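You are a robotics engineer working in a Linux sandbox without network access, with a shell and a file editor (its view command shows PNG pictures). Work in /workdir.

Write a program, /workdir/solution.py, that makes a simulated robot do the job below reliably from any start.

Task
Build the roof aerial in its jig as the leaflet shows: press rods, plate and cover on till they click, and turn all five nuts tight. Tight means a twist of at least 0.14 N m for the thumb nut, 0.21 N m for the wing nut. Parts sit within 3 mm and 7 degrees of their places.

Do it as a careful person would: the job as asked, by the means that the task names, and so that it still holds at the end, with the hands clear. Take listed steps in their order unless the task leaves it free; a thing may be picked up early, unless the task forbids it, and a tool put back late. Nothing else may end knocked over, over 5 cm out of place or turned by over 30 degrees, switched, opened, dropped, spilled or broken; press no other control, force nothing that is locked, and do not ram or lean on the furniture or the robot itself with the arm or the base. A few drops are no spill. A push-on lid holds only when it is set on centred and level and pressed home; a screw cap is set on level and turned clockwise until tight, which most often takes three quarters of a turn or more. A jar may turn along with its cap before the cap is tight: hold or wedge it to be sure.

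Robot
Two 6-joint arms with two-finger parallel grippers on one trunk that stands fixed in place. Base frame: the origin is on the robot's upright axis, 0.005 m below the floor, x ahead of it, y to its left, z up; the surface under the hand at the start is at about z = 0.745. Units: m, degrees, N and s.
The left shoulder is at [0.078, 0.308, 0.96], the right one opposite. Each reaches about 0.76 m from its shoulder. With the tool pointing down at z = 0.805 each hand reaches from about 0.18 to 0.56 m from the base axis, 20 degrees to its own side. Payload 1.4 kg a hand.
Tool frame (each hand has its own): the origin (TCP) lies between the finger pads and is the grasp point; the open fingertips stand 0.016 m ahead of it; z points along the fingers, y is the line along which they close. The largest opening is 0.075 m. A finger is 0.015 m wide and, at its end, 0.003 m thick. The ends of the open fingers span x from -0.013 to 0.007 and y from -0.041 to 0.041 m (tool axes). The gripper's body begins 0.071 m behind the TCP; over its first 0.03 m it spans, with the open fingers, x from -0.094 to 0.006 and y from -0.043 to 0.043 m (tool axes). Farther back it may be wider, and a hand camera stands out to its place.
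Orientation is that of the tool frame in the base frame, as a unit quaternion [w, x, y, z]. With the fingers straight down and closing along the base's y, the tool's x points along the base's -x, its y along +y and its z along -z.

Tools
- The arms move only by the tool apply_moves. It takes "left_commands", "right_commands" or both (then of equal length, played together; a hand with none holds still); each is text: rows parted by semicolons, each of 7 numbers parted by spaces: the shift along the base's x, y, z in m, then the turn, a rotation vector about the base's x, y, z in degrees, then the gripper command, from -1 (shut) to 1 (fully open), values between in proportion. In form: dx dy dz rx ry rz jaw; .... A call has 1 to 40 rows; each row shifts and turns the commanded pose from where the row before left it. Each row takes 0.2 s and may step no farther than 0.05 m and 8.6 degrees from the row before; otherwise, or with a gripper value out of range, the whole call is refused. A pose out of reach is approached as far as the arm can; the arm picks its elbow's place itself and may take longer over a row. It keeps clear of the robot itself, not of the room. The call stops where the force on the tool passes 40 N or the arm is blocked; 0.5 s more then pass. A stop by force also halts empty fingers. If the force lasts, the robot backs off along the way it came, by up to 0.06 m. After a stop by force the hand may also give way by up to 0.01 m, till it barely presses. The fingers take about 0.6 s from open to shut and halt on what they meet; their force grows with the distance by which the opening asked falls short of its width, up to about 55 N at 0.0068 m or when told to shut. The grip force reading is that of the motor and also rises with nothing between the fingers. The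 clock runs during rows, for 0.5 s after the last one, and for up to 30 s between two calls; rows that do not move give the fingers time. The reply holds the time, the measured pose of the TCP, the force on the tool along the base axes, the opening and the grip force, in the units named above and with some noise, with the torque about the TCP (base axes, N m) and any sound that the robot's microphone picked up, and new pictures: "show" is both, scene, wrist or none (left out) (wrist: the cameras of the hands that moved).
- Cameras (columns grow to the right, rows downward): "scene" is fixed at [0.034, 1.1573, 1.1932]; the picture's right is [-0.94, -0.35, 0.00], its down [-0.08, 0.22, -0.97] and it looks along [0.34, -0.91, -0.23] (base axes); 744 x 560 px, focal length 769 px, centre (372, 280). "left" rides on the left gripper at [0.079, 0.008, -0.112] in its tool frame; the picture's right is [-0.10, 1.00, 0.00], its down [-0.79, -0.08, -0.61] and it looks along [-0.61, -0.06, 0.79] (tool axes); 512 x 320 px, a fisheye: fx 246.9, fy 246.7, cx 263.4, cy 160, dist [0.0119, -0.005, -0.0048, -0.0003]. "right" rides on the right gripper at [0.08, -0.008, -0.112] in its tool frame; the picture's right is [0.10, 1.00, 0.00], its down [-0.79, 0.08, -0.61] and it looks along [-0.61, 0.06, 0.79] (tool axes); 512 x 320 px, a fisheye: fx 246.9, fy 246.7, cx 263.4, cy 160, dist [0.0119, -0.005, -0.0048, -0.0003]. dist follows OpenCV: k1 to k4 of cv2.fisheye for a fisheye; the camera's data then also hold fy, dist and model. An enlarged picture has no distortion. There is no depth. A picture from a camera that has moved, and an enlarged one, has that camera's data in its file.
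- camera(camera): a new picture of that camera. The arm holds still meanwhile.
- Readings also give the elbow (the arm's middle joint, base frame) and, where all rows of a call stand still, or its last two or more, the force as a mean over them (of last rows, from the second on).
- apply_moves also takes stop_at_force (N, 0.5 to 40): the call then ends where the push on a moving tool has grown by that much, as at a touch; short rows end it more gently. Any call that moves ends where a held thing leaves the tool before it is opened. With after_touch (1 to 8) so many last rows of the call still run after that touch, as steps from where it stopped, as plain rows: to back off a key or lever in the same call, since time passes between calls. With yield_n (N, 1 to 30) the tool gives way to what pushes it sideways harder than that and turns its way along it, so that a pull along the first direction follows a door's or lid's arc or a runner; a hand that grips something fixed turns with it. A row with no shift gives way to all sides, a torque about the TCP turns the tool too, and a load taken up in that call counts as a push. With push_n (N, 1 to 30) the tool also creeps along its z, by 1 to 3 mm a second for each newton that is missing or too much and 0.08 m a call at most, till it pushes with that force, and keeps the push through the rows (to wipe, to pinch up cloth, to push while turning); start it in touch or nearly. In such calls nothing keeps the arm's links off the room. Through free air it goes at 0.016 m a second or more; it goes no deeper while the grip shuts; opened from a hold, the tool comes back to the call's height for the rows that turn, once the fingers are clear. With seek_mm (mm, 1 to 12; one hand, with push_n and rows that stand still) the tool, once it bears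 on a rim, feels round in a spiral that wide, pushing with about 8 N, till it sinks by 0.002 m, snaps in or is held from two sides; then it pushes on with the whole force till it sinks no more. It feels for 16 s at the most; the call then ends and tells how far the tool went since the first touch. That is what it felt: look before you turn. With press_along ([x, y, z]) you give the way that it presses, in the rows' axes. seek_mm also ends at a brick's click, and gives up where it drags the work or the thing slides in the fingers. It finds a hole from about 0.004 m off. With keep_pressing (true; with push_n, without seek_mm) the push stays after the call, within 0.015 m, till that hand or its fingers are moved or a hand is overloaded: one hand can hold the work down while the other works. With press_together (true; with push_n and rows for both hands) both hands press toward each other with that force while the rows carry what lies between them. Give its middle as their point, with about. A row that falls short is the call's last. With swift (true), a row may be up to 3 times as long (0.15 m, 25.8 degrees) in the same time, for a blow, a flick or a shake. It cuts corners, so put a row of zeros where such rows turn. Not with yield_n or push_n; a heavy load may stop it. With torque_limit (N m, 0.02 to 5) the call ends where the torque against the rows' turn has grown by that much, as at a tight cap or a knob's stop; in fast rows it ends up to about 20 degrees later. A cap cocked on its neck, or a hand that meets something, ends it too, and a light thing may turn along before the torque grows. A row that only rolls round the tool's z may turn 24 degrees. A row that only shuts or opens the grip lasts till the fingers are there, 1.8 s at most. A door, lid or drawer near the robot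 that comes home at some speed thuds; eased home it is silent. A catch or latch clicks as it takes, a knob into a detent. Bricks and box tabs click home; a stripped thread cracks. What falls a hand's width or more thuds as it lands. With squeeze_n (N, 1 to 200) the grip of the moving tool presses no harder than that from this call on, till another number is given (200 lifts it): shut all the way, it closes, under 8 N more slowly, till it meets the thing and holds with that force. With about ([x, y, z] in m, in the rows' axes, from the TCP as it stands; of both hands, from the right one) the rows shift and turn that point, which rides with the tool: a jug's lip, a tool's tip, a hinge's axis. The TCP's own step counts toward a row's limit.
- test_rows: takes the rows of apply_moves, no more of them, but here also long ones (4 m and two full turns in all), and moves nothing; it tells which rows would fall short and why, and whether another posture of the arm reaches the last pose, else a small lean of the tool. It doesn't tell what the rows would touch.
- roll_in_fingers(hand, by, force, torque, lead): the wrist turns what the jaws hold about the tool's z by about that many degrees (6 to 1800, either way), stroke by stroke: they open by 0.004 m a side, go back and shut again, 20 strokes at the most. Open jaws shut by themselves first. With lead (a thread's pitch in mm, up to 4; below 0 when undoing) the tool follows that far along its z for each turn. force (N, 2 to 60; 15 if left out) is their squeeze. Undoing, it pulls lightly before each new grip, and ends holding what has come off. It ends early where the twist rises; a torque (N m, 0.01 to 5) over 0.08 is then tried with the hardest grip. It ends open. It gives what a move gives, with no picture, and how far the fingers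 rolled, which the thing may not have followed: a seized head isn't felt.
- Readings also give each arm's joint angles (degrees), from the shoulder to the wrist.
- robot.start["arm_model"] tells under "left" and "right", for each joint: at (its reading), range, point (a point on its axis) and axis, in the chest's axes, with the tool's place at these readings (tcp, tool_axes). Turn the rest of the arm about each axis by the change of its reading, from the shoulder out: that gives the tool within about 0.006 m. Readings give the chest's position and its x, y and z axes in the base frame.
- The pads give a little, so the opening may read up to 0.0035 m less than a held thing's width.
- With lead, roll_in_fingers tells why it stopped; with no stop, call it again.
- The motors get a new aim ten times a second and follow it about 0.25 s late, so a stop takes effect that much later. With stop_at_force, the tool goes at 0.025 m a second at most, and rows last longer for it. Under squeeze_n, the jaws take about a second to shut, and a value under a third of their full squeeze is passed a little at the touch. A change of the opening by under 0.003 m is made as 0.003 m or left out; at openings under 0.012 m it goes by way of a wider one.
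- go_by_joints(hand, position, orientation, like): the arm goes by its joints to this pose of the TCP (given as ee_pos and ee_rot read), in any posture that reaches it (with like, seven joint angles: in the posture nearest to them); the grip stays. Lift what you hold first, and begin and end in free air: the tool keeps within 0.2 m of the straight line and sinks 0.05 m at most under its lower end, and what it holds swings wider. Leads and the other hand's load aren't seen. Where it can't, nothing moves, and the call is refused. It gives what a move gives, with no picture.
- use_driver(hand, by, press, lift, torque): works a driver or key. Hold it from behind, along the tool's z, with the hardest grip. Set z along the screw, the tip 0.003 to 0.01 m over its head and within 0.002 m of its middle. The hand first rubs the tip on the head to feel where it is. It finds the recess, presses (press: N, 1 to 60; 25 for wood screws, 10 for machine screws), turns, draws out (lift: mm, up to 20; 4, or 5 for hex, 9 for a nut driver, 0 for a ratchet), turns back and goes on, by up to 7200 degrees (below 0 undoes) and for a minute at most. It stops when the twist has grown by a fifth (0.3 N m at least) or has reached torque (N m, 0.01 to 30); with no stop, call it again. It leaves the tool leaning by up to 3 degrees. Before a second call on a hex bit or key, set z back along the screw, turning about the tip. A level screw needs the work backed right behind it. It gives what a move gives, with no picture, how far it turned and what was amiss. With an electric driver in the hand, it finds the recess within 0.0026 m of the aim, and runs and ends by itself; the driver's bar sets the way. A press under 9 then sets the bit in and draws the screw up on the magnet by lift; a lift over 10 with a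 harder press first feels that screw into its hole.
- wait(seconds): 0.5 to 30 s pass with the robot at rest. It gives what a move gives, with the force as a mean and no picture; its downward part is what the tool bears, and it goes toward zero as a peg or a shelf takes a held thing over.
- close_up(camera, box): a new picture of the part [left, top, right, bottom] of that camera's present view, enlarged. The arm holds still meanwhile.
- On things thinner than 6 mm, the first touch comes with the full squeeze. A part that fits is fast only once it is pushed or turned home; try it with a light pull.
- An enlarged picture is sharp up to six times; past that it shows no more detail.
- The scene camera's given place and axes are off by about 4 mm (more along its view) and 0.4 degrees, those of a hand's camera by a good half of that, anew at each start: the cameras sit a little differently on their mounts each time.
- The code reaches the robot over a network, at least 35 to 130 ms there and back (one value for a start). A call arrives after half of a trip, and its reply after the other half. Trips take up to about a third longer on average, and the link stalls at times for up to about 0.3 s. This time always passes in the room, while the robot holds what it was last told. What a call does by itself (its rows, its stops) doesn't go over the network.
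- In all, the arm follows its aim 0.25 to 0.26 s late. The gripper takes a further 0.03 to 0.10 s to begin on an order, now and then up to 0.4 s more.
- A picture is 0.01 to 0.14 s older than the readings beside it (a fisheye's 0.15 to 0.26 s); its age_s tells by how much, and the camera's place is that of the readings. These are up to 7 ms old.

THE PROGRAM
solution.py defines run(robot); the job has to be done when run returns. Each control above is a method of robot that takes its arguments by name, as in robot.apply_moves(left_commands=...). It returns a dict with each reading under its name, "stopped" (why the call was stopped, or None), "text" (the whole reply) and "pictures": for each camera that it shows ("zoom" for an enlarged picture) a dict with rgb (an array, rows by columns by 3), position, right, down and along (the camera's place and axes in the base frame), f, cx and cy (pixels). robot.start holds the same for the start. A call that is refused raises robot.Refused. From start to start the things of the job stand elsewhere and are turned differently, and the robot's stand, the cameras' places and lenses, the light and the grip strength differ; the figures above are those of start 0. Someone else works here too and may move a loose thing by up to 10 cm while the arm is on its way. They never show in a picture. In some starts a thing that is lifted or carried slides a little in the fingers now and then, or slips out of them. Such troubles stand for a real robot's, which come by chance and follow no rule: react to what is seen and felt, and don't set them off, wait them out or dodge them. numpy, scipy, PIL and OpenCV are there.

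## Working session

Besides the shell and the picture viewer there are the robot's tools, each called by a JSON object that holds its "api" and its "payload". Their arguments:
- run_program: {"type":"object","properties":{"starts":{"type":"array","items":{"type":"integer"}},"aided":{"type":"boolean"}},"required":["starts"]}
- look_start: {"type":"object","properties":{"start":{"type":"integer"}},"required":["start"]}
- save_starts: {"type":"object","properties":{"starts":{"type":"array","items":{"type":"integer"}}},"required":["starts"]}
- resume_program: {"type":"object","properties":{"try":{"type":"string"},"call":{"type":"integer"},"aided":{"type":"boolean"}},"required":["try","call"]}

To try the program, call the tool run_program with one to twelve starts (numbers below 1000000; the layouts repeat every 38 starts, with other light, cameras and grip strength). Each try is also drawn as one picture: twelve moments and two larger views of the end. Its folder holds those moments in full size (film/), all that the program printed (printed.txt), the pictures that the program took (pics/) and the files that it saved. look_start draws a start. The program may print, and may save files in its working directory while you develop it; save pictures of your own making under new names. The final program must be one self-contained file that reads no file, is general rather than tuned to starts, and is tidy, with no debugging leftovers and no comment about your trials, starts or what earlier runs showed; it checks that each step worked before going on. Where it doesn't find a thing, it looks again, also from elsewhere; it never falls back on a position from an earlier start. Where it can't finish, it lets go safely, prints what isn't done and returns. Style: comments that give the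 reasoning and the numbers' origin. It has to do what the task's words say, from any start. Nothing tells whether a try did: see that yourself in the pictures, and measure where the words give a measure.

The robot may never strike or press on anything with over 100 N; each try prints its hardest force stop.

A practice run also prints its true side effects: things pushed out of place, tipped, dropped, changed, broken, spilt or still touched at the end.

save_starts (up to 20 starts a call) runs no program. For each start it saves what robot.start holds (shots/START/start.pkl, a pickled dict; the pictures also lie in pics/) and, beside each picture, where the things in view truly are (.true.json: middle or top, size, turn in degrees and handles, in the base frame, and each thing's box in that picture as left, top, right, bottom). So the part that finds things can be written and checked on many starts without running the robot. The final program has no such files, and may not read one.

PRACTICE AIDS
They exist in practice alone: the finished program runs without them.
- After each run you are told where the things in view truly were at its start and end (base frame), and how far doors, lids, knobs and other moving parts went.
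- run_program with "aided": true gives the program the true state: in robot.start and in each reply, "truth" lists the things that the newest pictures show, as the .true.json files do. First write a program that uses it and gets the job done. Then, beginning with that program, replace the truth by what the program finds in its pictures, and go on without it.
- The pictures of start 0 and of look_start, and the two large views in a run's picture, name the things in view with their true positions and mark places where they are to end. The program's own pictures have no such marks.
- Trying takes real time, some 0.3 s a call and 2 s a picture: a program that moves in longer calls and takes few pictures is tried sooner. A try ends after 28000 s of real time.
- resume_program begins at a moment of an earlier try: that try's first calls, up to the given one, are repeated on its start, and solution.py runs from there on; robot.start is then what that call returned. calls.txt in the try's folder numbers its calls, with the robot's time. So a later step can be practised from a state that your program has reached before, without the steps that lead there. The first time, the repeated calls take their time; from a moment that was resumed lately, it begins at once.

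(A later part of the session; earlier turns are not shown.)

```bash
cd /workdir/dev; cat src/20_shape.py src/25_parts.py src/30_view.py
```

```text
# ----------------------------------------------------------------------------
# Shapes: unions of convex solids, whose edges are looked for in the pictures.
# ----------------------------------------------------------------------------

class Solid:
    """The convex hull of some points.

    bevel is the radius by which its edges are rounded off. weight tells how far
    its edges are trusted in a picture: bare metal mirrors the mat at its rim.
    """

    def __init__(self, points, bevel=0.0, weight=1.0):
        self.points = np.array(points, float)
        self.bevel, self.weight = bevel, weight
        self.hull = ConvexHull(self.points)
        self.planes = np.unique(self.hull.equations.round(5), axis=0)

    def edges(self):
        """Yields (one end, other end, one face's normal, other face's normal)."""
        hull = self.hull
        for i, neighbours in enumerate(hull.neighbors):
            for k, j in enumerate(neighbours):
                n0, n1 = hull.equations[[i, j], :3]
                if i < j and n0 @ n1 < 0.9999:
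                    a, b = self.points[np.delete(hull.simplices[i], k)]
                    yield a, b, n0, n1

    def surface(self, spacing):
        """Points strewn over the faces."""
        random = np.random.default_rng(0)
        faces = self.points[self.hull.simplices]
        areas = norm(np.cross(faces[:, 1] - faces[:, 0], faces[:, 2] - faces[:, 0]), axis=1) / 2
        faces = random.choice(faces, int(areas.sum() / spacing ** 2) + 1, p=areas / areas.sum())
        return np.einsum("nk,nkp->np", random.dirichlet(np.ones(3), len(faces)), faces)


def thinned(points, spacing):
    return points[np.unique((points / spacing).round(), axis=0, return_index=True)[1]]


def box(x, y, z, **look):
    """Each side is given as (from, to), or as a half width about zero."""
    spans = [(-s, s) if np.isscalar(s) else s for s in (x, y, z)]
    return Solid(list(itertools.product(*spans)), **look)


def circle(axis, count):
    u = unit(np.cross(axis, X if abs(axis[0]) < 0.9 else Y))
    a = np.arange(count)[:, None] * 2 * np.pi / count
    return np.cos(a) * u + np.sin(a) * np.cross(axis, u)


def tube(a, b, radius, end_radius=None, **look):
    a, b = np.array(a, float), np.array(b, float)
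    rim = circle(unit(b - a), 28 if radius > 8 else 16)
    return Solid(np.r_[a + rim * radius, b + rim * (end_radius or radius)], **look)


def hole(centre, radius, chamfer=0.0, axis=Z, weight=2.0):
    """Edge samples of a hole's mouth, in the row format of Shape.samples."""
    rows = []
    for out in circle(axis, 20):
        slope = unit(axis - out)
        rims = [(radius + chamfer, 0, axis, slope)]
        if chamfer:
            rims.append((radius, chamfer, slope, slope))
        for r, depth, n0, n1 in rims:
            p = centre + out * r
            rows.append([*(p - axis * depth), *np.cross(axis, out), *n0, *n1,
                         *(p + axis * 0.3), 0, weight * r * np.pi / 10 / len(rims), HOLE])
    return rows


CREASE, ROUND, HOLE = range(3)


class Shape:
    """Solids and holes, with points sampled along their edges.

    A sample's row: point, tangent, the two faces' normals, the point from which
    the line of sight is tested, bevel, weight (mm of trusted edge), kind.
    """

    def __init__(self, solids, holes=(), spacing=1.5):
        self.solids = solids
        faces = max(len(s.planes) for s in solids)
        self.planes = np.array([np.resize(s.planes, (faces, 4)) for s in solids])
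        self.boxes = np.array([[s.points.min(0), s.points.max(0)] for s in solids])
        self.corners = np.concatenate([s.points for s in solids])
        self.middle = (self.corners.min(0) + self.corners.max(0)) / 2
        self.radius = norm(self.corners - self.middle, axis=1).max()
        rows = []
        for solid in solids:
            for a, b, n0, n1 in solid.edges():
                length = norm(b - a)
                count = max(1, round(length / spacing / max(1, length / 30) ** 0.4))
                for t in (np.arange(count) + 0.5) / count:
                    p = a + (b - a) * t
                    rows.append([*p, *(b - a) / length, *n0, *n1, *p, solid.bevel,
                                 solid.weight * min(length / count, spacing * 1.5),
                                 ROUND if n0 @ n1 > 0.9 else CREASE])
        rows = np.array(rows)
        self.cloud = thinned(np.concatenate([rows[:, :3], *(s.surface(spacing) for s in solids)]), 2 * spacing)
        # Where two solids meet flush there is no edge to be seen.
        p, n0, n1 = rows[:, :3], rows[:, 6:9], rows[:, 9:12]
        covered = (self.distance(p + 0.2 * (n0 - n1)) < 0) | (self.distance(p - 0.2 * (n0 - n1)) < 0)
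        rows = rows[(~covered | (rows[:, 17] == ROUND)) & (rows[:, 16] > 0)]
        self.samples = np.vstack([rows, *holes])

    def distance(self, points):
        """How far each point is outside (a lower bound); negative inside."""
        heights = self.planes[:, :, :3] @ points.T + self.planes[:, :, 3:]
        return heights.max(1).min(0)

    def hides(self, points, eye, margin=-0.1, count=None):
        """Which points' lines of sight pass through the (first count) solids, grown by margin."""
        sight = eye - points + 1e-9
        hidden = np.zeros(len(points), bool)
        for planes, (low, high) in zip(self.planes[:count], self.boxes):
            a, b = (low - margin - points) / sight, (high + margin - points) / sight
            near = np.minimum(a, b).max(1).clip(0) < np.maximum(a, b).min(1).clip(None, 1)
            near = np.flatnonzero(near & ~hidden)
            if len(near):
                rate = sight[near] @ planes[:, :3].T + 1e-12
                t = (margin - planes[:, 3] - points[near] @ planes[:, :3].T) / rate
                hidden[near] = (np.where(rate < 0, t, 0).max(1).clip(0)
                                < np.where(rate > 0, t, 1).min(1).clip(None, 1))
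        return hidden

    def outline(self, eye):
        """The edge samples seen from eye: points, tangents and weights."""
        s = self.samples
        sight = unit(eye - s[:, :3])
        f0, f1 = (sight * s[:, 6:9]).sum(1), (sight * s[:, 9:12]).sum(1)
        rim = (f0 > 0) != (f1 > 0)
        keep = np.flatnonzero(rim | (f0 > 0) & (s[:, 17] != ROUND))
        keep = keep[~self.hides(s[keep, 12:15], eye)]
        s, sight, rim = s[keep], sight[keep], rim[keep]
        # A rounded edge shows inside the sharp corner: where the line of sight
        # grazes it on the rim, and along its middle elsewhere.
        both = s[:, 6:9] + s[:, 9:12]
        across = unit(np.cross(s[:, 3:6], sight))
        across *= np.sign((across * both).sum(1, keepdims=True))
        inward = both / (1 + (s[:, 6:9] * s[:, 9:12]).sum(1, keepdims=True))
        points = s[:, :3] + s[:, 15:16] * (np.where(rim[:, None], across, unit(both)) - inward)
        return points, s[:, 3:6], s[:, 16] * np.where(rim | (s[:, 17] == HOLE), 1, 0.6)

# ----------------------------------------------------------------------------
# The kit. Sizes are measured from close pictures of the parts. A part's origin
# is the middle of its underside. The world's axes are the jig's: x across the
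# boom and away from the robot, y along it to the left, z up from the mat.
# ----------------------------------------------------------------------------

SIDES = (-1, 1)
BOOM_TOP = 46
ROD_HOLES = [279.6 - 38 * k for k in range(7)]
PLATE_HOLE = -4.1
SHORT_STUD = -142.1
LONG_STUDS = (-194.1, -262.1)
MAT = np.array([175, 468])  # the mat reaches at least this far from the jig's middle
TEAL = np.array([0.48, 0.04])  # its chroma in white light
OFF_MAT = 0.25  # half the way from that to grey

# The leaflet's steps. seat is the part's place, entry how far above that it first
# meets a stud or the boom, and finish what makes it fast.
Step = namedtuple("Step", "kind seat entry finish")


def step(kind, x, y, height, yaw, entry, finish=None):
    return Step(kind, shift(x, y, BOOM_TOP + height) @ turn(Z * yaw), entry, finish)


STEPS = [
    *(step(size + " rod", 0, y, -12, 90, 12, "press")
      for size, y in zip(["short"] * 2 + ["medium"] * 3 + ["long"] * 2, ROD_HOLES)),
    step("plate", 0, PLATE_HOLE, -12, 90, 12, "press"),
    step("dipole", 0, PLATE_HOLE - 23.5, 5, -90, 17),
    step("balun", 0, PLATE_HOLE, 8, 90, 14),
    *(step("thumb nut", x, PLATE_HOLE, 11, 0, 11, "screw") for x in (21, -21)),
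    step("cover", 0, PLATE_HOLE, 5, 90, 22, "press"),
    step("reflector", 0, SHORT_STUD + 22.2, -11.5, -90, 19),
    step("washer", 0, SHORT_STUD, 4, 0, 15),
    step("wing nut", 0, SHORT_STUD, 8, 0, 11, "screw"),
    step("saddle", 0, np.mean(LONG_STUDS), 0, 90, 28),
    step("strap", 0, np.mean(LONG_STUDS), 14, 90, 14),
    *(step("wing nut", 0, y, 17, 0, 11, "screw") for y in LONG_STUDS),
]


def stud(x, y, bottom, top, radius):
    return [tube((x, y, bottom), (x, y, top - 1), radius, weight=0.5),
            tube((x, y, top - 1), (x, y, top), radius, radius - 0.8, weight=0.7)]


def jig_shape():
    top = BOOM_TOP
    solids = [box(9, (-277.7, 288.6), (top - 1, top)), box(9, (-277.7, 288.6), (28, top - 1), weight=0.15),
              box(9, (-57.2, -43.2), (top, top + 5), bevel=0.5),
              *stud(0, SHORT_STUD, top, top + 19, 3)]
    for y in LONG_STUDS:
        solids += stud(0, y, top, top + 28, 3)
    for cap in ((-281.7, -277.7), (288.6, 292.6)):
        solids.append(box(9, cap, (28, top + 0.3), bevel=0.5))
    # The boom has half a millimetre of play in the wooden stops and cradles.
    for stop in ((-293, -282), (293.3, 304.3)):
        solids.append(box(16, stop, (0, 40), bevel=0.3, weight=0.3))
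    for y in (222.4, -142.2):
        solids.append(box(9.5, (y - 7, y + 7), (0, 28), weight=0.3))
        solids += [box((9.5 * s, 24 * s), (y - 7, y + 7), (0, 42), bevel=0.3, weight=0.3) for s in SIDES]
    return Shape(solids, [hole((0, y, top), 3) for y in ROD_HOLES + [PLATE_HOLE]], spacing=2)


def rod_shape(half):
    solids = [box(8, 13.8, (12, 26), bevel=1), tube((0, 0, 6), (0, 0, 12), 2.5, weight=0.3),
              tube((0, 8 - half, 19.5), (0, half - 8, 19.5), 4, weight=0.15)]
    for s in SIDES:
        solids += [box(8, (9.3 * s, 13.8 * s), (0, 12), bevel=0.5),
                   tube((0, (half - 7.7) * s, 19.5), (0, half * s, 19.5), 4.2, bevel=0.5)]
    return Shape(solids)


def plate_shape():
    solids = [box(25, 46, (12, 17), bevel=0.7)]
    for s in SIDES:
        solids += [box((18.8 * s, 21.2 * s), 42, (17, 22.4), bevel=0.7, weight=0.4),
                   box(20, (9.3 * s, 13.8 * s), (0, 12), weight=0),
                   *stud(0, 21 * s, 17, 34, 2.5)]
    return Shape(solids)


def dipole_shape():
    solids = [tube((23, -103, 6.5), (23, 103, 6.5), 3.5, weight=0.2)]
    for s in SIDES:
        bend = [(23.2 * np.cos(a), (103 + 23.2 * np.sin(a)) * s, 6.5) for a in np.linspace(0, np.pi, 7)]
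        path = bend + [(-23.5, 38 * s, 6.5)]
        solids += [tube(a, b, 3.5, weight=0.2) for a, b in zip(path, path[1:])]
        solids.append(box((-31.7, -15.3), (12 * s, 40 * s), (0, 3)))
    return Shape(solids, [hole((-23.5, 21 * s, 3), 3) for s in SIDES])


def balun_shape():
    return Shape([box(12, 31, (0, 3)), box(8, 5.7, (3, 14), bevel=2, weight=0.3)],
                 [hole((0, 21 * s, 3), 3) for s in SIDES])


def thumb_nut_shape():
    return Shape([tube((0, 0, 7), (0, 0, 16), 11.2, bevel=0.7), tube((0, 0, 0), (0, 0, 7), 7.4)],
                 [hole((0, 0, 16), 2.5)], spacing=1)


def cover_shape():
    return Shape([box(25, 46, (0, 30), bevel=0.7)])


def reflector_shape():
    solids = [box((-34.3, 35.8), 13.9, (11.5, 15.3)), box((-28.3, -16.3), 8.5, (15.3, 111.5), bevel=0.7)]
    solids += [box((-34.3, -4.1), (9.3 * s, 13.9 * s), (0, 11.5), weight=0.3) for s in SIDES]
    solids += [tube((-22.4, -135, z), (-22.4, 135, z), 2.5, weight=0.3) for z in (36.4, 70.5, 104.6)]
    return Shape(solids, [hole((22.2, 0, 15.3), 3.6)])


def washer_shape():
    return Shape([tube((0, 0, 0), (0, 0, 4), 11.6)], [hole((0, 0, 4), 3.3)], spacing=1)


def wing_nut_shape():
    wing = [(5, 0.7), (16.3, 9.3), (16.3, 19), (11, 19), (5, 8.3)]
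    solids = [Solid([(x * s, y, z) for x, z in wing for y in (-1.5, 1.5)]) for s in SIDES]
    return Shape(solids + [tube((0, 0, 0), (0, 0, 9.3), 6.7)],
                 [hole((0, 0, 9.3), 3.1, weight=1), hole((0, 0, 0), 3.1, axis=-Z, weight=1)], spacing=1)


def mirrored_profile(points):
    return [Solid([(x * s, y, z) for x, z in points for y in (-12, 12)]) for s in SIDES]


def saddle_shape():
    return Shape(mirrored_profile([(0, 0), (0, 3.5), (14, 13.7), (46, 13.7), (46, 0)]),
                 [hole((34 * s, 0, 13.7), 3.5) for s in SIDES])


def strap_shape():
    return Shape(mirrored_profile([(0, 14.5), (0, 17.5), (15.2, 3), (15.2, 0)])
                 + mirrored_profile([(15.2, 0), (15.2, 3), (46, 3), (46, 0)]),
                 [hole((34 * s, 0, 3), 3.5) for s in SIDES])



# ----------------------------------------------------------------------------
# Pictures
# ----------------------------------------------------------------------------

class Lens:
    """Between points in a camera's axes and pixels (their centres at whole numbers)."""

    def __init__(self, picture):
        self.f = np.array([picture["f"], picture.get("fy", picture["f"])])
        self.centre = np.array([picture["cx"], picture["cy"]]) - 0.5
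        self.size = np.array(picture["rgb"].shape[1::-1])
        self.fisheye = np.r_[picture["dist"][::-1], 1] if picture.get("model") == "fisheye" else None

    def pixels(self, points):
        if self.fisheye is None:
            return points[..., :2] / points[..., 2:].clip(1e-3) * self.f + self.centre
        theta = np.arctan2(norm(points[..., :2], axis=-1, keepdims=True), points[..., 2:])
        return unit(points[..., :2]) * theta * np.polyval(self.fisheye, theta ** 2) * self.f + self.centre

    def rays(self, pixels):
        flat = (pixels - self.centre) / self.f
        if self.fisheye is None:
            return unit(np.concatenate([flat, np.ones_like(flat[..., :1])], -1))
        theta = bent = norm(flat, axis=-1, keepdims=True)
        for _ in range(4):
            theta = bent / np.polyval(self.fisheye, theta ** 2)
        return np.concatenate([unit(flat) * np.sin(theta), np.cos(theta)], -1)

    def shows(self, points, border=3):
        uv = self.pixels(points)
        # The fisheye's picture ends in a black rim about 60 degrees off its axis.
        ahead = unit(points)[..., 2] > np.cos(57 * RAD)
        return ahead & (uv > border).all(-1) & (uv < self.size - 1 - border).all(-1)


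def sample(image, uv):
    """The image's values at pixel positions (a two-dimensional array of them)."""
    return cv2.remap(image, uv.astype(np.float32), None, cv2.INTER_LINEAR,
                     borderMode=cv2.BORDER_REPLICATE)


class Picture(Lens):
    """A picture with its colour gradients."""

    DIRECTIONS = 12

    def __init__(self, picture):
        super().__init__(picture)
        self.rgb = np.asarray(picture["rgb"], np.float32)
        # On a log scale an edge is as strong in the shade as in the light.
        self.log = np.log(self.rgb + 25)
        self.dx, self.dy, self.grain = self.gradients(cv2.GaussianBlur(self.log, (0, 0), 0.9))
        self.edge_maps = {}
        # Green over red and blue over green, as logs: a colour cast only shifts them.
        self.chroma = np.diff(np.log(cv2.GaussianBlur(self.rgb, (0, 0), 1) + 6))

    @staticmethod
    def gradients(image):
        dx = cv2.Scharr(image, -1, 1, 0, scale=1 / 32)
        dy = cv2.Scharr(image, -1, 0, 1, scale=1 / 32)
        return dx, dy, max(float(np.median(norm(dx[::3, ::3], axis=2))), 0.004)

    @staticmethod
    def edginess(across, along, grain):
        """From 0 to 1: how clearly squared gradients show an edge of one direction."""
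        return across / (across + (5 * grain) ** 2) * (across / (across + along + 1e-12)) ** 3

    def edges_near(self, uv, normals, reach):
        """The clearest edges across each sample: their offsets (px) and clearness."""
        steps = np.arange(-reach, reach + 1)
        tangents = normals[:, ::-1] * [-1, 1]
        line = uv[:, None] + steps[:, None] * normals[:, None]
        dx, dy = (sum(sample(g, line + k * tangents[:, None]) for k in (-1.5, 0, 1.5)) / 3
                  for g in (self.dx, self.dy))
        nx, ny = normals.T[:, :, None, None]
        across, along = ((dx * nx + dy * ny) ** 2).sum(2), ((dy * nx - dx * ny) ** 2).sum(2)
        size = np.sqrt(across)
        before, here, after = size[:, :-2], size[:, 1:-1], size[:, 2:]
        clear = self.edginess(across, along, self.grain)[:, 1:-1] * ((here >= before) & (here > after))
        offsets = steps[1:-1] + (0.5 * (after - before) / (2 * here - before - after).clip(1e-9)).clip(-1, 1)
        best = np.argsort(-clear, 1)[:, :6]
        return np.take_along_axis(offsets, best, 1), np.take_along_axis(clear, best, 1)

    def edge_map(self, step):
        """Per direction, how near an edge each block of step x step pixels is."""
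        if step not in self.edge_maps:
            fine = max(1, step // 2)
            small = cv2.resize(self.log, None, fx=1 / fine, fy=1 / fine, interpolation=cv2.INTER_AREA)
            dx, dy, grain = self.gradients(cv2.GaussianBlur(small, (0, 0), 0.7))
            xx, xy, yy = (dx * dx).sum(2), (dx * dy).sum(2), (dy * dy).sum(2)
            maps = []
            for a in np.arange(self.DIRECTIONS) * np.pi / self.DIRECTIONS:
                c, s = float(np.cos(a)), float(np.sin(a))
                across = c * c * xx + 2 * c * s * xy + s * s * yy
                m = cv2.dilate(self.edginess(across, xx + yy - across, 1.5 * grain), np.ones((3, 3)))
                m = cv2.resize(m, None, fx=fine / step, fy=fine / step, interpolation=cv2.INTER_AREA)
                # Taking off part of the local mean keeps clutter from matching everything.
                maps.append(m - 0.5 * cv2.blur(m, (11, 11)))
            self.edge_maps[step] = np.array(maps)
        return self.edge_maps[step]

    def shift_scores(self, uv, normals, weights, step, reach):
        """How well the samples meet edges when shifted by up to reach blocks."""
        maps = np.pad(self.edge_map(step), ((0, 0), (2 * reach + 2,) * 2, (2 * reach + 2,) * 2))
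        windows = np.lib.stride_tricks.sliding_window_view(maps, (2 * reach + 1,) * 2, (1, 2))
        direction = np.round(np.arctan2(normals[:, 1], normals[:, 0]) / np.pi * self.DIRECTIONS)
        cell = (np.floor((uv + 0.5) / step) + reach + 2).astype(int)
        cell = cell.clip(0, np.array(windows.shape[2:0:-1]) - 1)
        picked = windows[direction.astype(int) % self.DIRECTIONS, cell[:, 1], cell[:, 0]]
        return np.tensordot(weights.astype(np.float32), picked, 1)

    def trace(self, T, points, tangents):
        """Edge samples of a shape at pose T (camera axes), as the picture shows them.

        Returns their pixels, their normals, and by how many pixels each moves along
        its normal when the shape is nudged in its own axes.
        """
        seen = at(T, points)
        uv = self.pixels(seen)
        slope = np.stack([self.pixels(seen + 0.01 * axis) - uv for axis in T[:3, :3].T], 1) * 100
        normals = unit(np.einsum("nk,nkp->np", tangents, slope))[:, ::-1] * [-1, 1]
        by_shift = np.einsum("np,nkp->nk", normals, slope)
        return uv, normals, np.c_[by_shift, np.cross(points, by_shift) * RAD]
```

```bash
cd /workdir/dev; cat src/55_kinds.py src/60_sight.py src/65_bench.py
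```

```text
# ----------------------------------------------------------------------------
# The kinds of part: how each can lie, and how it can be gripped
# ----------------------------------------------------------------------------

# The parts' colours, as their chroma less the mat's.
RED, YELLOW, BLUE, GREY = (-1.25, -0.05), (-0.5, -0.7), (-0.12, 0.45), None


def has_colour(tint, colour):
    return (unit(tint) @ unit(np.array(colour)) > 0.9) & (norm(tint, axis=-1) > 0.55 * norm(colour))


Grip = namedtuple("Grip", "T width cost fits")


def pinches(centre, across, depths, width, rolls=(0,), pitches=range(-180, 180, 10), cost=0.0, fits=35):
    """Grips that close along across, the fingertips some depth beyond centre.

    They are pitched about the closing line and rolled out of it. Those within
    fits degrees of upright may also put the part in its place.
    """
    centre, across = np.array(centre, float), unit(np.array(across, float))
    side = unit(np.cross(Z, across)) if abs(across[2]) < 0.999 else Y
    for s, depth, roll, pitch in itertools.product(SIDES, depths, rolls, pitches):
        T = shift(*centre) @ rotation_of([s * side, s * across, np.cross(side, across)])
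        T = T @ turn(Y * pitch) @ turn(X * roll) @ shift(0, 0, depth - FINGERTIP)
        awkward = cost + abs(roll) / 30 + 0.3 * depths.index(depth)
        yield Grip(T, width, awkward, angle(T[:3, 2], -Z) < fits)


def by_corner(grip):
    """The grip shifted so that a leaning blade bears near its lowest corner."""
    return grip._replace(T=grip.T @ shift(np.clip(15 * grip.T[2, 0], -5, 3.5)))


class Kind:
    """rests are the turns from upright in which it can lie; order is its symmetry about z.

    Set down leaning about topple by up to that vector's length, it still comes to stand.
    """

    def __init__(self, name, shape, colour, order, grips, rests=(), topple=None, propped=False, twists=()):
        self.name, self.shape, self.colour, self.order, self.propped = name, shape, colour, order, propped
        self.is_rod, self.is_round = name.endswith("rod"), name.endswith(("nut", "washer"))
        self.rests = [self.grounded(turn(r)) for r in [0 * Z, *rests]]
        # Those that look different, each with its symmetry about the vertical.
        self.postures = [(rest, order if abs(rest[2, 2]) > 0.99 else 1)
                         for rest in {rest[2, 2].round(2): rest for rest in self.rests}.values()]
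        self.leanings = [] if topple is None else [self.grounded(turn(topple * s)) for s in SIDES]
        if propped and shape.boxes[:, 1, 2].max() < 20:
            # On their blocks these can be gripped below their undersides; they then fall the last bit.
            self.leanings.append(shift(0, 0, 6))
        self.grips = [g for g in map(self.closed, itertools.chain(*grips)) if g]
        self.twists = list(itertools.chain(*twists))

    def grounded(self, T):
        return shift(0, 0, -at(T, self.shape.corners)[:, 2].min()) @ T

    def closed(self, grip):
        """The grip centred on what lies between the blades, unless more than was meant does."""
        points = at(inv(grip.T), self.shape.cloud)
        between = points[FINGER.distance(points * [1, 0, 1] + Y) < 0, 1]
        between = between[abs(between) < grip.width / 2 + 16]
        if len(between) and abs(np.ptp(between) - grip.width) < 3.5 and PALM.distance(points).min() > 5:
            return grip._replace(T=grip.T @ shift(0, (between.min() + between.max()) / 2, 0),
                                 width=np.ptp(between))

    def holding(self, T):
        """The grip that the fingers get by closing at T, if friction keeps the part in it."""
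        points = at(inv(T), np.r_[self.shape.cloud, self.shape.corners])
        outside = FINGER.solids[0].planes
        outside = outside[abs(outside[:, 1]) < 0.01]
        outside = (points @ outside[:, :3].T + outside[:, 3]).max(1)
        # It has to come to the same if the blades are off by a millimetre or two.
        sure, maybe = points[outside < -2], points[outside < 1]
        if len(sure) < 2 or not 6 < np.ptp(sure[:, 1]) < WIDEST - 12 or np.ptp(maybe[:, 1]) > np.ptp(sure[:, 1]) + 1.2:
            return None
        low, high = sure[:, 1].min(), sure[:, 1].max()
        one, other = sure[sure[:, 1] < low + 0.5, ::2], sure[sure[:, 1] > high - 0.5, ::2]
        skew = norm(one[:, None] - other, axis=2).min() / (high - low)
        T = T @ shift(0, (low + high) / 2, 0)
        # The pads' friction is about 0.4; half of it is counted on.
        if skew < 0.2 and PALM.distance(at(inv(T), self.shape.cloud)).min() > 5:
            return Grip(T, high - low, 1.5 + 10 * skew + norm(at(T, Z * 10) - self.shape.middle) / 30, False)

    def nearest(self, T, other):
        """Of the poses that look the same as T, the one turned most like another."""
        yaw = bearing((inv(T) @ other)[:3, 0])
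        return T @ turn(Z * (yaw - wrap(yaw, 360 / self.order)))


def level(degrees):
    return np.array([np.cos(degrees * RAD), np.sin(degrees * RAD), 0])


def rod_kind(name, half, colour):
    grips = [pinches((0, 0, 20), X, (5.5, 4), 16),
             pinches((0, 0, 6), Y, (3.5, 1.5), 27.6, cost=0.2, fits=0)]
    for y, a in itertools.product((-26, 26, 17 - half, half - 17), range(0, 360, 10)):
        grips.append(pinches((0, y, 19.5), level(a)[[0, 2, 1]], (4.5,), 8, cost=abs(y) / 100, fits=0,
                             pitches=np.arange(-45, 46, 15) + 180 * (a >= 180)))
    return Kind(name, rod_shape(half), colour, 2, grips, [Y * 90, Y * -90, Y * 180], Y * 12)


def make_kinds():
    rolls = (0, -8, 8, -16, 16, -24, 24)
    leans = (-40, -30, -20, -15, -10, -5, 0, 5, 15, 30)
    kinds = [
        rod_kind("short rod", 60, RED), rod_kind("medium rod", 68, YELLOW), rod_kind("long rod", 76, BLUE),
        Kind("plate", plate_shape(), GREY, 2, [pinches((0, 0, 17), X, (4, 2), 50)]),
        Kind("dipole", dipole_shape(), GREY, 1,
             [pinches((x, y * s, 6.5), X, (6,), width) for s in SIDES for x, y, width in ((23, 24, 7), (0, 56, 53.5))],
             propped=True),
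        Kind("balun", balun_shape(), GREY, 2,
             [pinches((0, 0, 9), X, (4.5,), 16), pinches((0, 0, 9), Y, (4.5, 2), 11.4)], propped=True),
        Kind("thumb nut", thumb_nut_shape(), YELLOW, 360,
             [pinches((0, 0, 11.5), level(a), (3,), 22.4) for a in range(0, 180, 30)],
             twists=[map(by_corner, pinches((0, 0, 12), X, (0,), 22.4, pitches=leans))]),
        Kind("cover", cover_shape(), GREY, 2, [pinches((0, 0, 20), X, (8,), 50, rolls[:5])]),
        Kind("reflector", reflector_shape(), GREY, 1,
             [pinches((-22.3, 0, 95), X, (10,), 12), pinches((4, 0, 13.4), Y, (4,), 27.8)], propped=True),
        Kind("washer", washer_shape(), GREY, 360,
             [pinches((0, 0, 2), level(a), (3, 1.2), 23.2) for a in range(0, 180, 30)], propped=True),
        Kind("wing nut", wing_nut_shape(), GREY, 2,
             [pinches((0, 0, 14), X, (4, 2), 32.6), pinches((0, 0, 6), Y, (3.5,), 13.4)],
             [X * 88, X * -88], X * 20,
             twists=[pinches((0, 0, 14), X, (3,), 32.6, pitches=leans),
                     pinches((0, 0, 7), Y, (3,), 13.4, pitches=leans, cost=0.3)]),
        Kind("saddle", saddle_shape(), GREY, 2,
             [pinches((x, 0, 8), Y, (5, 2), 24, rolls) for x in (-16, 16)]),
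        Kind("strap", strap_shape(), YELLOW, 2,
             [pinches((x, 0, z), Y, (7, 5), 24, rolls) for x, z in ((0, 12), (-18, 2), (18, 2))],
             propped=True),
    ]
    return {kind.name: kind for kind in kinds}


# ----------------------------------------------------------------------------
# Fitting a shape's edges to a picture
# ----------------------------------------------------------------------------

class Fit:
    """A shape's pose T in a camera's axes, moved till its edges meet the picture's.

    spread is the covariance of the first guess. in_sight tells which points (camera
    axes) nothing hides. score is the share of the visible edges that were found.
    """

    def __init__(self, picture, shape, T, spread, in_sight):
        self.picture, self.shape, self.in_sight = picture, shape, in_sight
        self.guess, self.T, self.spread = T, T, spread
        self.stiffness = np.linalg.inv(spread)
        self.score = self.length = 0.0

    def edges(self, border=3, rough=False):
        points, tangents, weights = self.shape.outline(inv(self.T)[:3, 3])
        keep = np.flatnonzero(self.picture.shows(at(self.T, points), border))
        if not rough:
            keep = keep[self.in_sight(at(self.T, points[keep]))]
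        self.length, self.share = weights[keep].sum(), weights[keep].sum() / weights.sum()
        return points[keep], tangents[keep], weights[keep]

    def strain(self):
        away = as_six(inv(self.guess) @ self.T)
        return away @ self.stiffness @ away

    def shifted(self, count=1, rough=False):
        """Copies slid to where the edges match best within the spread, the best first."""
        points, tangents, weights = self.edges(-20, rough)
        if self.length < 8:
            return []
        uv, normals, _ = self.picture.trace(self.T, points, tangents)
        middle = np.average(points, 0, weights)
        _, ways, slopes = self.picture.trace(self.T, np.array([middle] * 2), self.T[:2, :3])
        slope = np.linalg.solve(ways, slopes)
        scatter = slope @ self.spread @ slope.T
        far = min(3 * np.sqrt(np.linalg.eigvalsh(scatter)[1]) + 4, 200)
        size = np.sqrt(np.var(uv, 0).sum())
        step = 2 if size < 30 and far < 70 else 4 if size < 90 or far < 50 else 8
        reach = int(far / step) + 1
        scores = self.picture.shift_scores(uv, normals, weights / (self.length + 5), step, reach)
        moves = (np.indices(scores.shape)[::-1].transpose(1, 2, 0) - reach) * step
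        scores = scores - 0.005 * ((moves @ np.linalg.inv(scatter + 4 * np.eye(2))) * moves).sum(2)
        peaks = np.argwhere(scores >= cv2.dilate(scores, np.ones((5, 5))))
        copies = []
        for peak in sorted(map(tuple, peaks), key=lambda p: -scores[p])[:count]:
            other = copy.copy(self)
            other.T = self.T @ nudge(self.spread @ slope.T @ np.linalg.solve(scatter, moves[peak]))
            other.score, other.blur = scores[peak], step
            copies.append(other)
        return copies

    def refine(self):
        blur = 1.5 * self.blur
        while True:
            points, tangents, weights = self.edges()
            if self.length < 8:
                self.score = 0.0
                return self
            uv, normals, slopes = self.picture.trace(self.T, points, tangents)
            offsets, clear = self.picture.edges_near(uv, normals, int(3 * blur + 2))
            away, step = as_six(inv(self.guess) @ self.T), np.zeros(6)
            for _ in range(6):
                # Each sample is drawn to the edges near it, the more the clearer and nearer.
                misses = offsets - (slopes @ step)[:, None]
                pull = clear * np.exp(-0.5 * (misses / blur) ** 2)
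                total = pull.sum(1) + 1e-9
                found = weights * total / (total + 0.15)
                # Errors along an edge go together, so 10 mm of it count as one reading.
                trust = found / blur ** 2 / 10
                self.information = slopes.T @ (slopes * trust[:, None])
                self.pull = slopes.T @ (trust * (pull * misses).sum(1) / total)
                step += np.linalg.solve(self.information + self.stiffness,
                                        self.pull - self.stiffness @ (away + step))
            self.T = self.T @ nudge(step)
            self.score = found.sum() / (self.length + 5)
            if blur < 1.3:
                return self
            blur = max(blur * 0.6, 1.2)

    def best(self):
        """The best fit from several starts, also turned about the least known axis."""
        variances, axes = np.linalg.eigh(self.spread[3:, 3:])
        sigma = np.sqrt(variances[2])
        way = self.spread[:, 3:] @ axes[:, 2] / variances[2]
        # A step of turn moves the shape's rim by about ten pixels.
        radius = min(self.shape.radius * self.picture.f[0] / norm(self.T[:3, 3]), 300)
        step = 10 / radius / RAD
        count = min(round(2.5 * sigma / step), 6)
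        starts = []
        for k in range(-count, count + 1):
            self.T = self.guess @ nudge(way * k * step)
            starts += self.shifted(2)
        starts.sort(key=lambda fit: 0.004 * fit.strain() - fit.score)
        fits = [fit.refine() for fit in starts[:3]]
        return max(fits, key=lambda fit: fit.score - 0.004 * fit.strain(), default=self)

    def reading(self):
        """The pose by the picture alone, and its covariance."""
        noise = np.linalg.inv(self.information + np.diag(about(50, 50) ** -2.0))
        T = self.T @ nudge((noise @ self.pull).clip(-3, 3))
        # The models are true to 0.1 mm or so, which tells most on a small thing's distance.
        eye = inv(self.T)[:3, 3] - self.shape.middle
        depth = eye * 0.1 / min(self.shape.radius, 60)
        noise += covariance(about(0.1, 0.15 / min(self.shape.radius, 60) / RAD))
        noise[:3, :3] += np.outer(depth, depth)
        return T, noise


# ----------------------------------------------------------------------------
# The bench: what is where, measuring it, and moving about without touching it
# ----------------------------------------------------------------------------

# The leaflet on its stand behind the jig, the window sill above it, and the wall.
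BACKDROP = Shape([Solid([(x, y, z) for x, z in ((192, 0), (316, 265), (400, 0)) for y in (-198, 228)]),
                  box((330, 400), 600, (235, 290)), box((400, 450), 600, (0, 600))], spacing=50)
# The robot's platform and shoulders, in its base frame.
TRUNK = Shape([box((-200, 160), 440, (780, 860))]
              + [tube((60, 300 * s, 860), (60, 300 * s, 1020), 62) for s in SIDES], spacing=50)

# How a loose thing may differ from its last known pose, and a held one from its last hold.
STRAY = [3, 3, 0.2, 0.3, 0.3, 4]
SLIP = [2, 0.7, 2, 2, 5, 2]


class Thing:
    def __init__(self, kind, belief):
        self.kind, self.shape = kind, kind.shape
        self.place = Unknown(belief, np.eye(4), about(0, 0))  # in its holder's axes, or the world's
        self.holder = None
        self.known = self.handy = self.fitted = False

    def pose(self):
        return self.holder.pose() @ self.place.value if self.holder else self.place.value

    def middle(self):
        return at(self.pose(), self.shape.middle)

    def level_spread(self, spread):
        """A covariance for its pose, from deviations along and about the world's axes."""
        return covariance(spread, inv(self.pose()) @ shift(*self.middle()))


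class Bench:
    def __init__(self, robot):
        self.robot = robot
        self.belief = Belief(12 + len(STEPS))
        # The jig in the base frame: somewhere on the table ahead, within the arms' reach.
        self.stand = Unknown(self.belief, shift(430, 0, 750), [90, 110, 12, 0.1, 0.1, 12])
        self.heard = []
        self.arms = [Arm(robot, side, self.belief, self.stand, self.heard) for side in ("left", "right")]
        self.fisheye = Lens(robot.start["pictures"]["left"])
        self.kinds = make_kinds()
        self.jig = Thing(Kind("jig", jig_shape(), None, 1, []), self.belief)
        self.jig.known = self.jig.fitted = True
        self.parts = [Thing(self.kinds[step.kind], self.belief) for step in STEPS]
        self.rests = np.empty((0, 3))  # the blocks on which thin parts lay
        self.last_seen = None  # where a part went missing

    def standing(self, but=None):
        return [t for t in [self.jig, *self.parts] if t.known and not t.holder and t is not but]

    def cloud(self, but=None):
        return np.concatenate([at(t.pose(), t.shape.cloud) for t in self.standing(but)])

    # --- measuring

    def seen_by(self, arm, thing):
        """The thing's pose in the axes of the arm's camera."""
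        camera = arm.mount.estimate() if thing.holder else arm.camera()
        return camera.inverse() @ thing.place.estimate()

    def sight_test(self, arm, but=None, margin=0.3):
        """A function that tells which points, in the camera's axes, nothing hides."""
        camera = arm.pose() @ arm.mount.value
        others = [t for t in self.standing() + [arm.held] if t and t is not but]
        others = [(t.shape, inv(t.pose()) @ camera) for t in others]

        def in_sight(points):
            clear = ~arm.hides(points, 2.2 + margin / 2)
            rays = unit(points)
            for shape, T in others:
                near = norm(np.cross(rays, at(inv(T), shape.middle)), axis=1) < shape.radius + 2 * margin
                near = np.flatnonzero(near & clear)
                if len(near):
                    clear[near] = ~shape.hides(at(T, points[near] - rays[near]), T[:3, 3], margin)
            return clear

        return in_sight

    def close_up(self, arm, points, margin=8):
        """A picture that takes in these points of the world and a margin (mm) round them."""
        points = at(inv(arm.pose() @ arm.mount.value), points)
        uv = self.fisheye.pixels(points)
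        size = np.ptp(uv, axis=0).max() + 2 * margin * self.fisheye.f[0] / norm(points, axis=1).mean()
        # A frame of 86 pixels is enlarged six times, past which it shows no more.
        half = np.clip(size, 86, 230) // 2
        middle = np.clip((uv.min(0) + uv.max(0)) // 2, half, self.fisheye.size - half)
        return arm.snap([*(middle - half), *(middle + half)])

    def measure(self, arm, picture, thing, least=0.4):
        """Fits a thing to a picture and takes the result in; tells whether it was there."""
        def predict():
            return self.seen_by(arm, thing)

        if thing.holder:
            doubt = covariance(SLIP, inv(thing.place.value) @ shift(0, 0, 10))
        else:
            doubt = thing.level_spread(about(0.7, 0.1 if thing is self.jig else 0.7) if thing.fitted else STRAY)
        guess = predict()
        fit = Fit(picture, thing.shape, guess.T, self.belief.spread(guess) + doubt,
                  self.sight_test(arm, thing)).best()
        if fit.score >= least:
            T, noise = fit.reading()
            if thing is self.jig:
                # So slim a thing doesn't show how it is rolled about its length.
                noise = noise + covariance([0, 0, 0, 0, 5, 0], shift(0, 0, BOOM_TOP))
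            surprise = self.belief.surprise(guess, T, noise)  #dev
            for share in (0.01, 0.1, 1):
                if self.belief.surprise(guess, T, noise) > 4.5:
                    if thing is self.jig:
                        arm.slack.loosen(covariance(about(5, 1)) * share)
                    else:
                        thing.place.loosen(doubt * share)
            self.belief.update(predict, T, noise)
        DEV.fit(self, arm, thing, fit, guess, locals().get("surprise"))  #dev
        return fit.score >= least

    def look(self, arm, thing, margin=8):
        picture = self.close_up(arm, at(thing.pose(), thing.shape.corners), margin)
        return self.measure(arm, picture, thing)

    # --- keeping clear

    def reach_cost(self, arm, T):
        """For tool poses: near 0 in the middle of the joints' ranges, infinite at their ends."""
        q = arm.rough_angles(T)
        # The elbow keeps well bent: near straight, a millimetre moves it by degrees.
        room = np.minimum(q - LOWEST, HIGHEST - q) - [5, 5, 17, 2.5, 2.5, 2.5]
        return np.where(room.min(-1) > 0, 0.4 * np.exp(-abs(room) / 8).sum(-1), np.inf)

    def clearance(self, T, gap, cloud, floor=0.0):
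        """How far the hand at pose T keeps from the points and the floor.

        Its pose is known to a degree or two, so less counts the farther from the fingertips.
        """
        tip = Z * FINGERTIP
        hand = hand_points(gap)
        room = (at(T, hand)[:, 2] - floor - 0.03 * (FINGERTIP - hand[:, 2])).min()
        points = at(inv(T), cloud)
        points = points[(abs(points - [0, 0, -90]) < [130, 80, 130]).all(1)]
        for shape, p in ((FINGER, np.c_[points[:, 0], abs(points[:, 1]) - gap / 2, points[:, 2]]),
                         (PALM, points[points[:, 2] < -35])):
            if len(p):
                room = min(room, (shape.distance(p) - 0.03 * abs(p - tip)[:, 2]).min())
        return room

    def elbow_room(self, arm, T, q):
        """How far the arm keeps from the backdrop and its hand from the robot itself."""
        hand = at(T, hand_points(arm.gap))
        poses = [arm.stand() @ link for link in links(q)]
        motor = at(poses[3], [[-45, 0, 74]])
        upper = at(inv(poses[1]), hand)
        upper[:, 2] -= upper[:, 2].clip(0, 264)
        return min(BACKDROP.distance(hand).min() - 4, BACKDROP.distance(motor).min() - 55, motor[0, 2] - 50,
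                   TRUNK.distance(at(self.stand.value, hand)).min() - 16, norm(upper, axis=1).min() - 55)

    def way_is_clear(self, arm, stops, cloud):
        """Whether the arm can swing through these joint angles; it may start and end close to things."""
        ends = [at(arm.pose(q), PALM.corners[::4]) for q in (stops[0], stops[-1])]
        for a, b in zip(stops, stops[1:]):
            count = int(abs(b - a) @ [8, 8, 5, 4, 3, 2] / 25) + 2
            for t in np.arange(1, count + 1) / count:
                q = a + (b - a) * t
                T = arm.pose(q)
                gone = min(norm(at(T, PALM.corners[::4]) - end, axis=1).mean() for end in ends)
                need = min(22, 0.35 * gone - 3)
                if (self.clearance(T, arm.opening if not arm.held else arm.gap, cloud) < need
                        or self.elbow_room(arm, T, q) < need / 2 - 6):
                    return False
                if arm.held:
                    P, shape = T @ arm.held.place.value, arm.held.shape
                    near = cloud[norm(cloud - at(P, shape.middle), axis=1) < shape.radius + need]
                    if min(at(P, shape.corners)[:, 2].min(),
                           shape.distance(at(inv(P), near)).min(initial=99)) < need:
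                        return False
        return True

    def travel(self, arm, T):
        """Takes the tool to a pose over everything that stands between."""
        for other in self.arms:
            if other is not arm:
                self.park(other)
        self.swing(arm, arm.angles(T).clip(LOWEST, HIGHEST))

    def park(self, arm):
        if abs(arm.goal - arm.aside).max() > 5:
            self.swing(arm, arm.aside)

    def swing(self, arm, end):
        def raised(q, height):
            T = arm.pose(q)
            inward = (arm.stand() - T)[:3, 3] * [1, 1, 0]
            lift = Z + unit(inward) * np.clip((norm(inward) - 330) / 500, -0.3, 0.5)
            return arm.angles(shift(*lift * max(height - T[2, 3], 0)) @ T).clip(LOWEST + [3, 3, 17, 3, 3, 3],
                                                                                HIGHEST - 3)

        cloud = self.cloud()[::2]
        for _ in range(3):
            arm.regain()
            start = arm.goal
            ways = [[end]]
            for height in (100, 130, 160, 200, 250, 300):
                a, b = raised(start, height), raised(end, height)
                ways += [[raised((start + end) / 2, height), end], [a, b, end],
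                         [a, raised((a + b) / 2, height + 20), b, end]]
            way = next((w for w in ways if self.way_is_clear(arm, [start, *w], cloud)), None)
            DEV.say("swing", arm.side, way and [w is way for w in ways].index(True))  #dev
            if way is None:
                raise GiveUp("no clear way for the arm")
            if arm.swing(*[q for q, last in zip(way, [start, *way]) if abs(q - last).max() > 0.01]):
                return
        raise GiveUp("the arm is stopped on its way")


@functools.lru_cache(64)
def hand_points(gap):
    finger = FINGER.corners + Y * gap / 2
    return np.concatenate([finger, finger * [1, -1, 1], PALM.corners])
```

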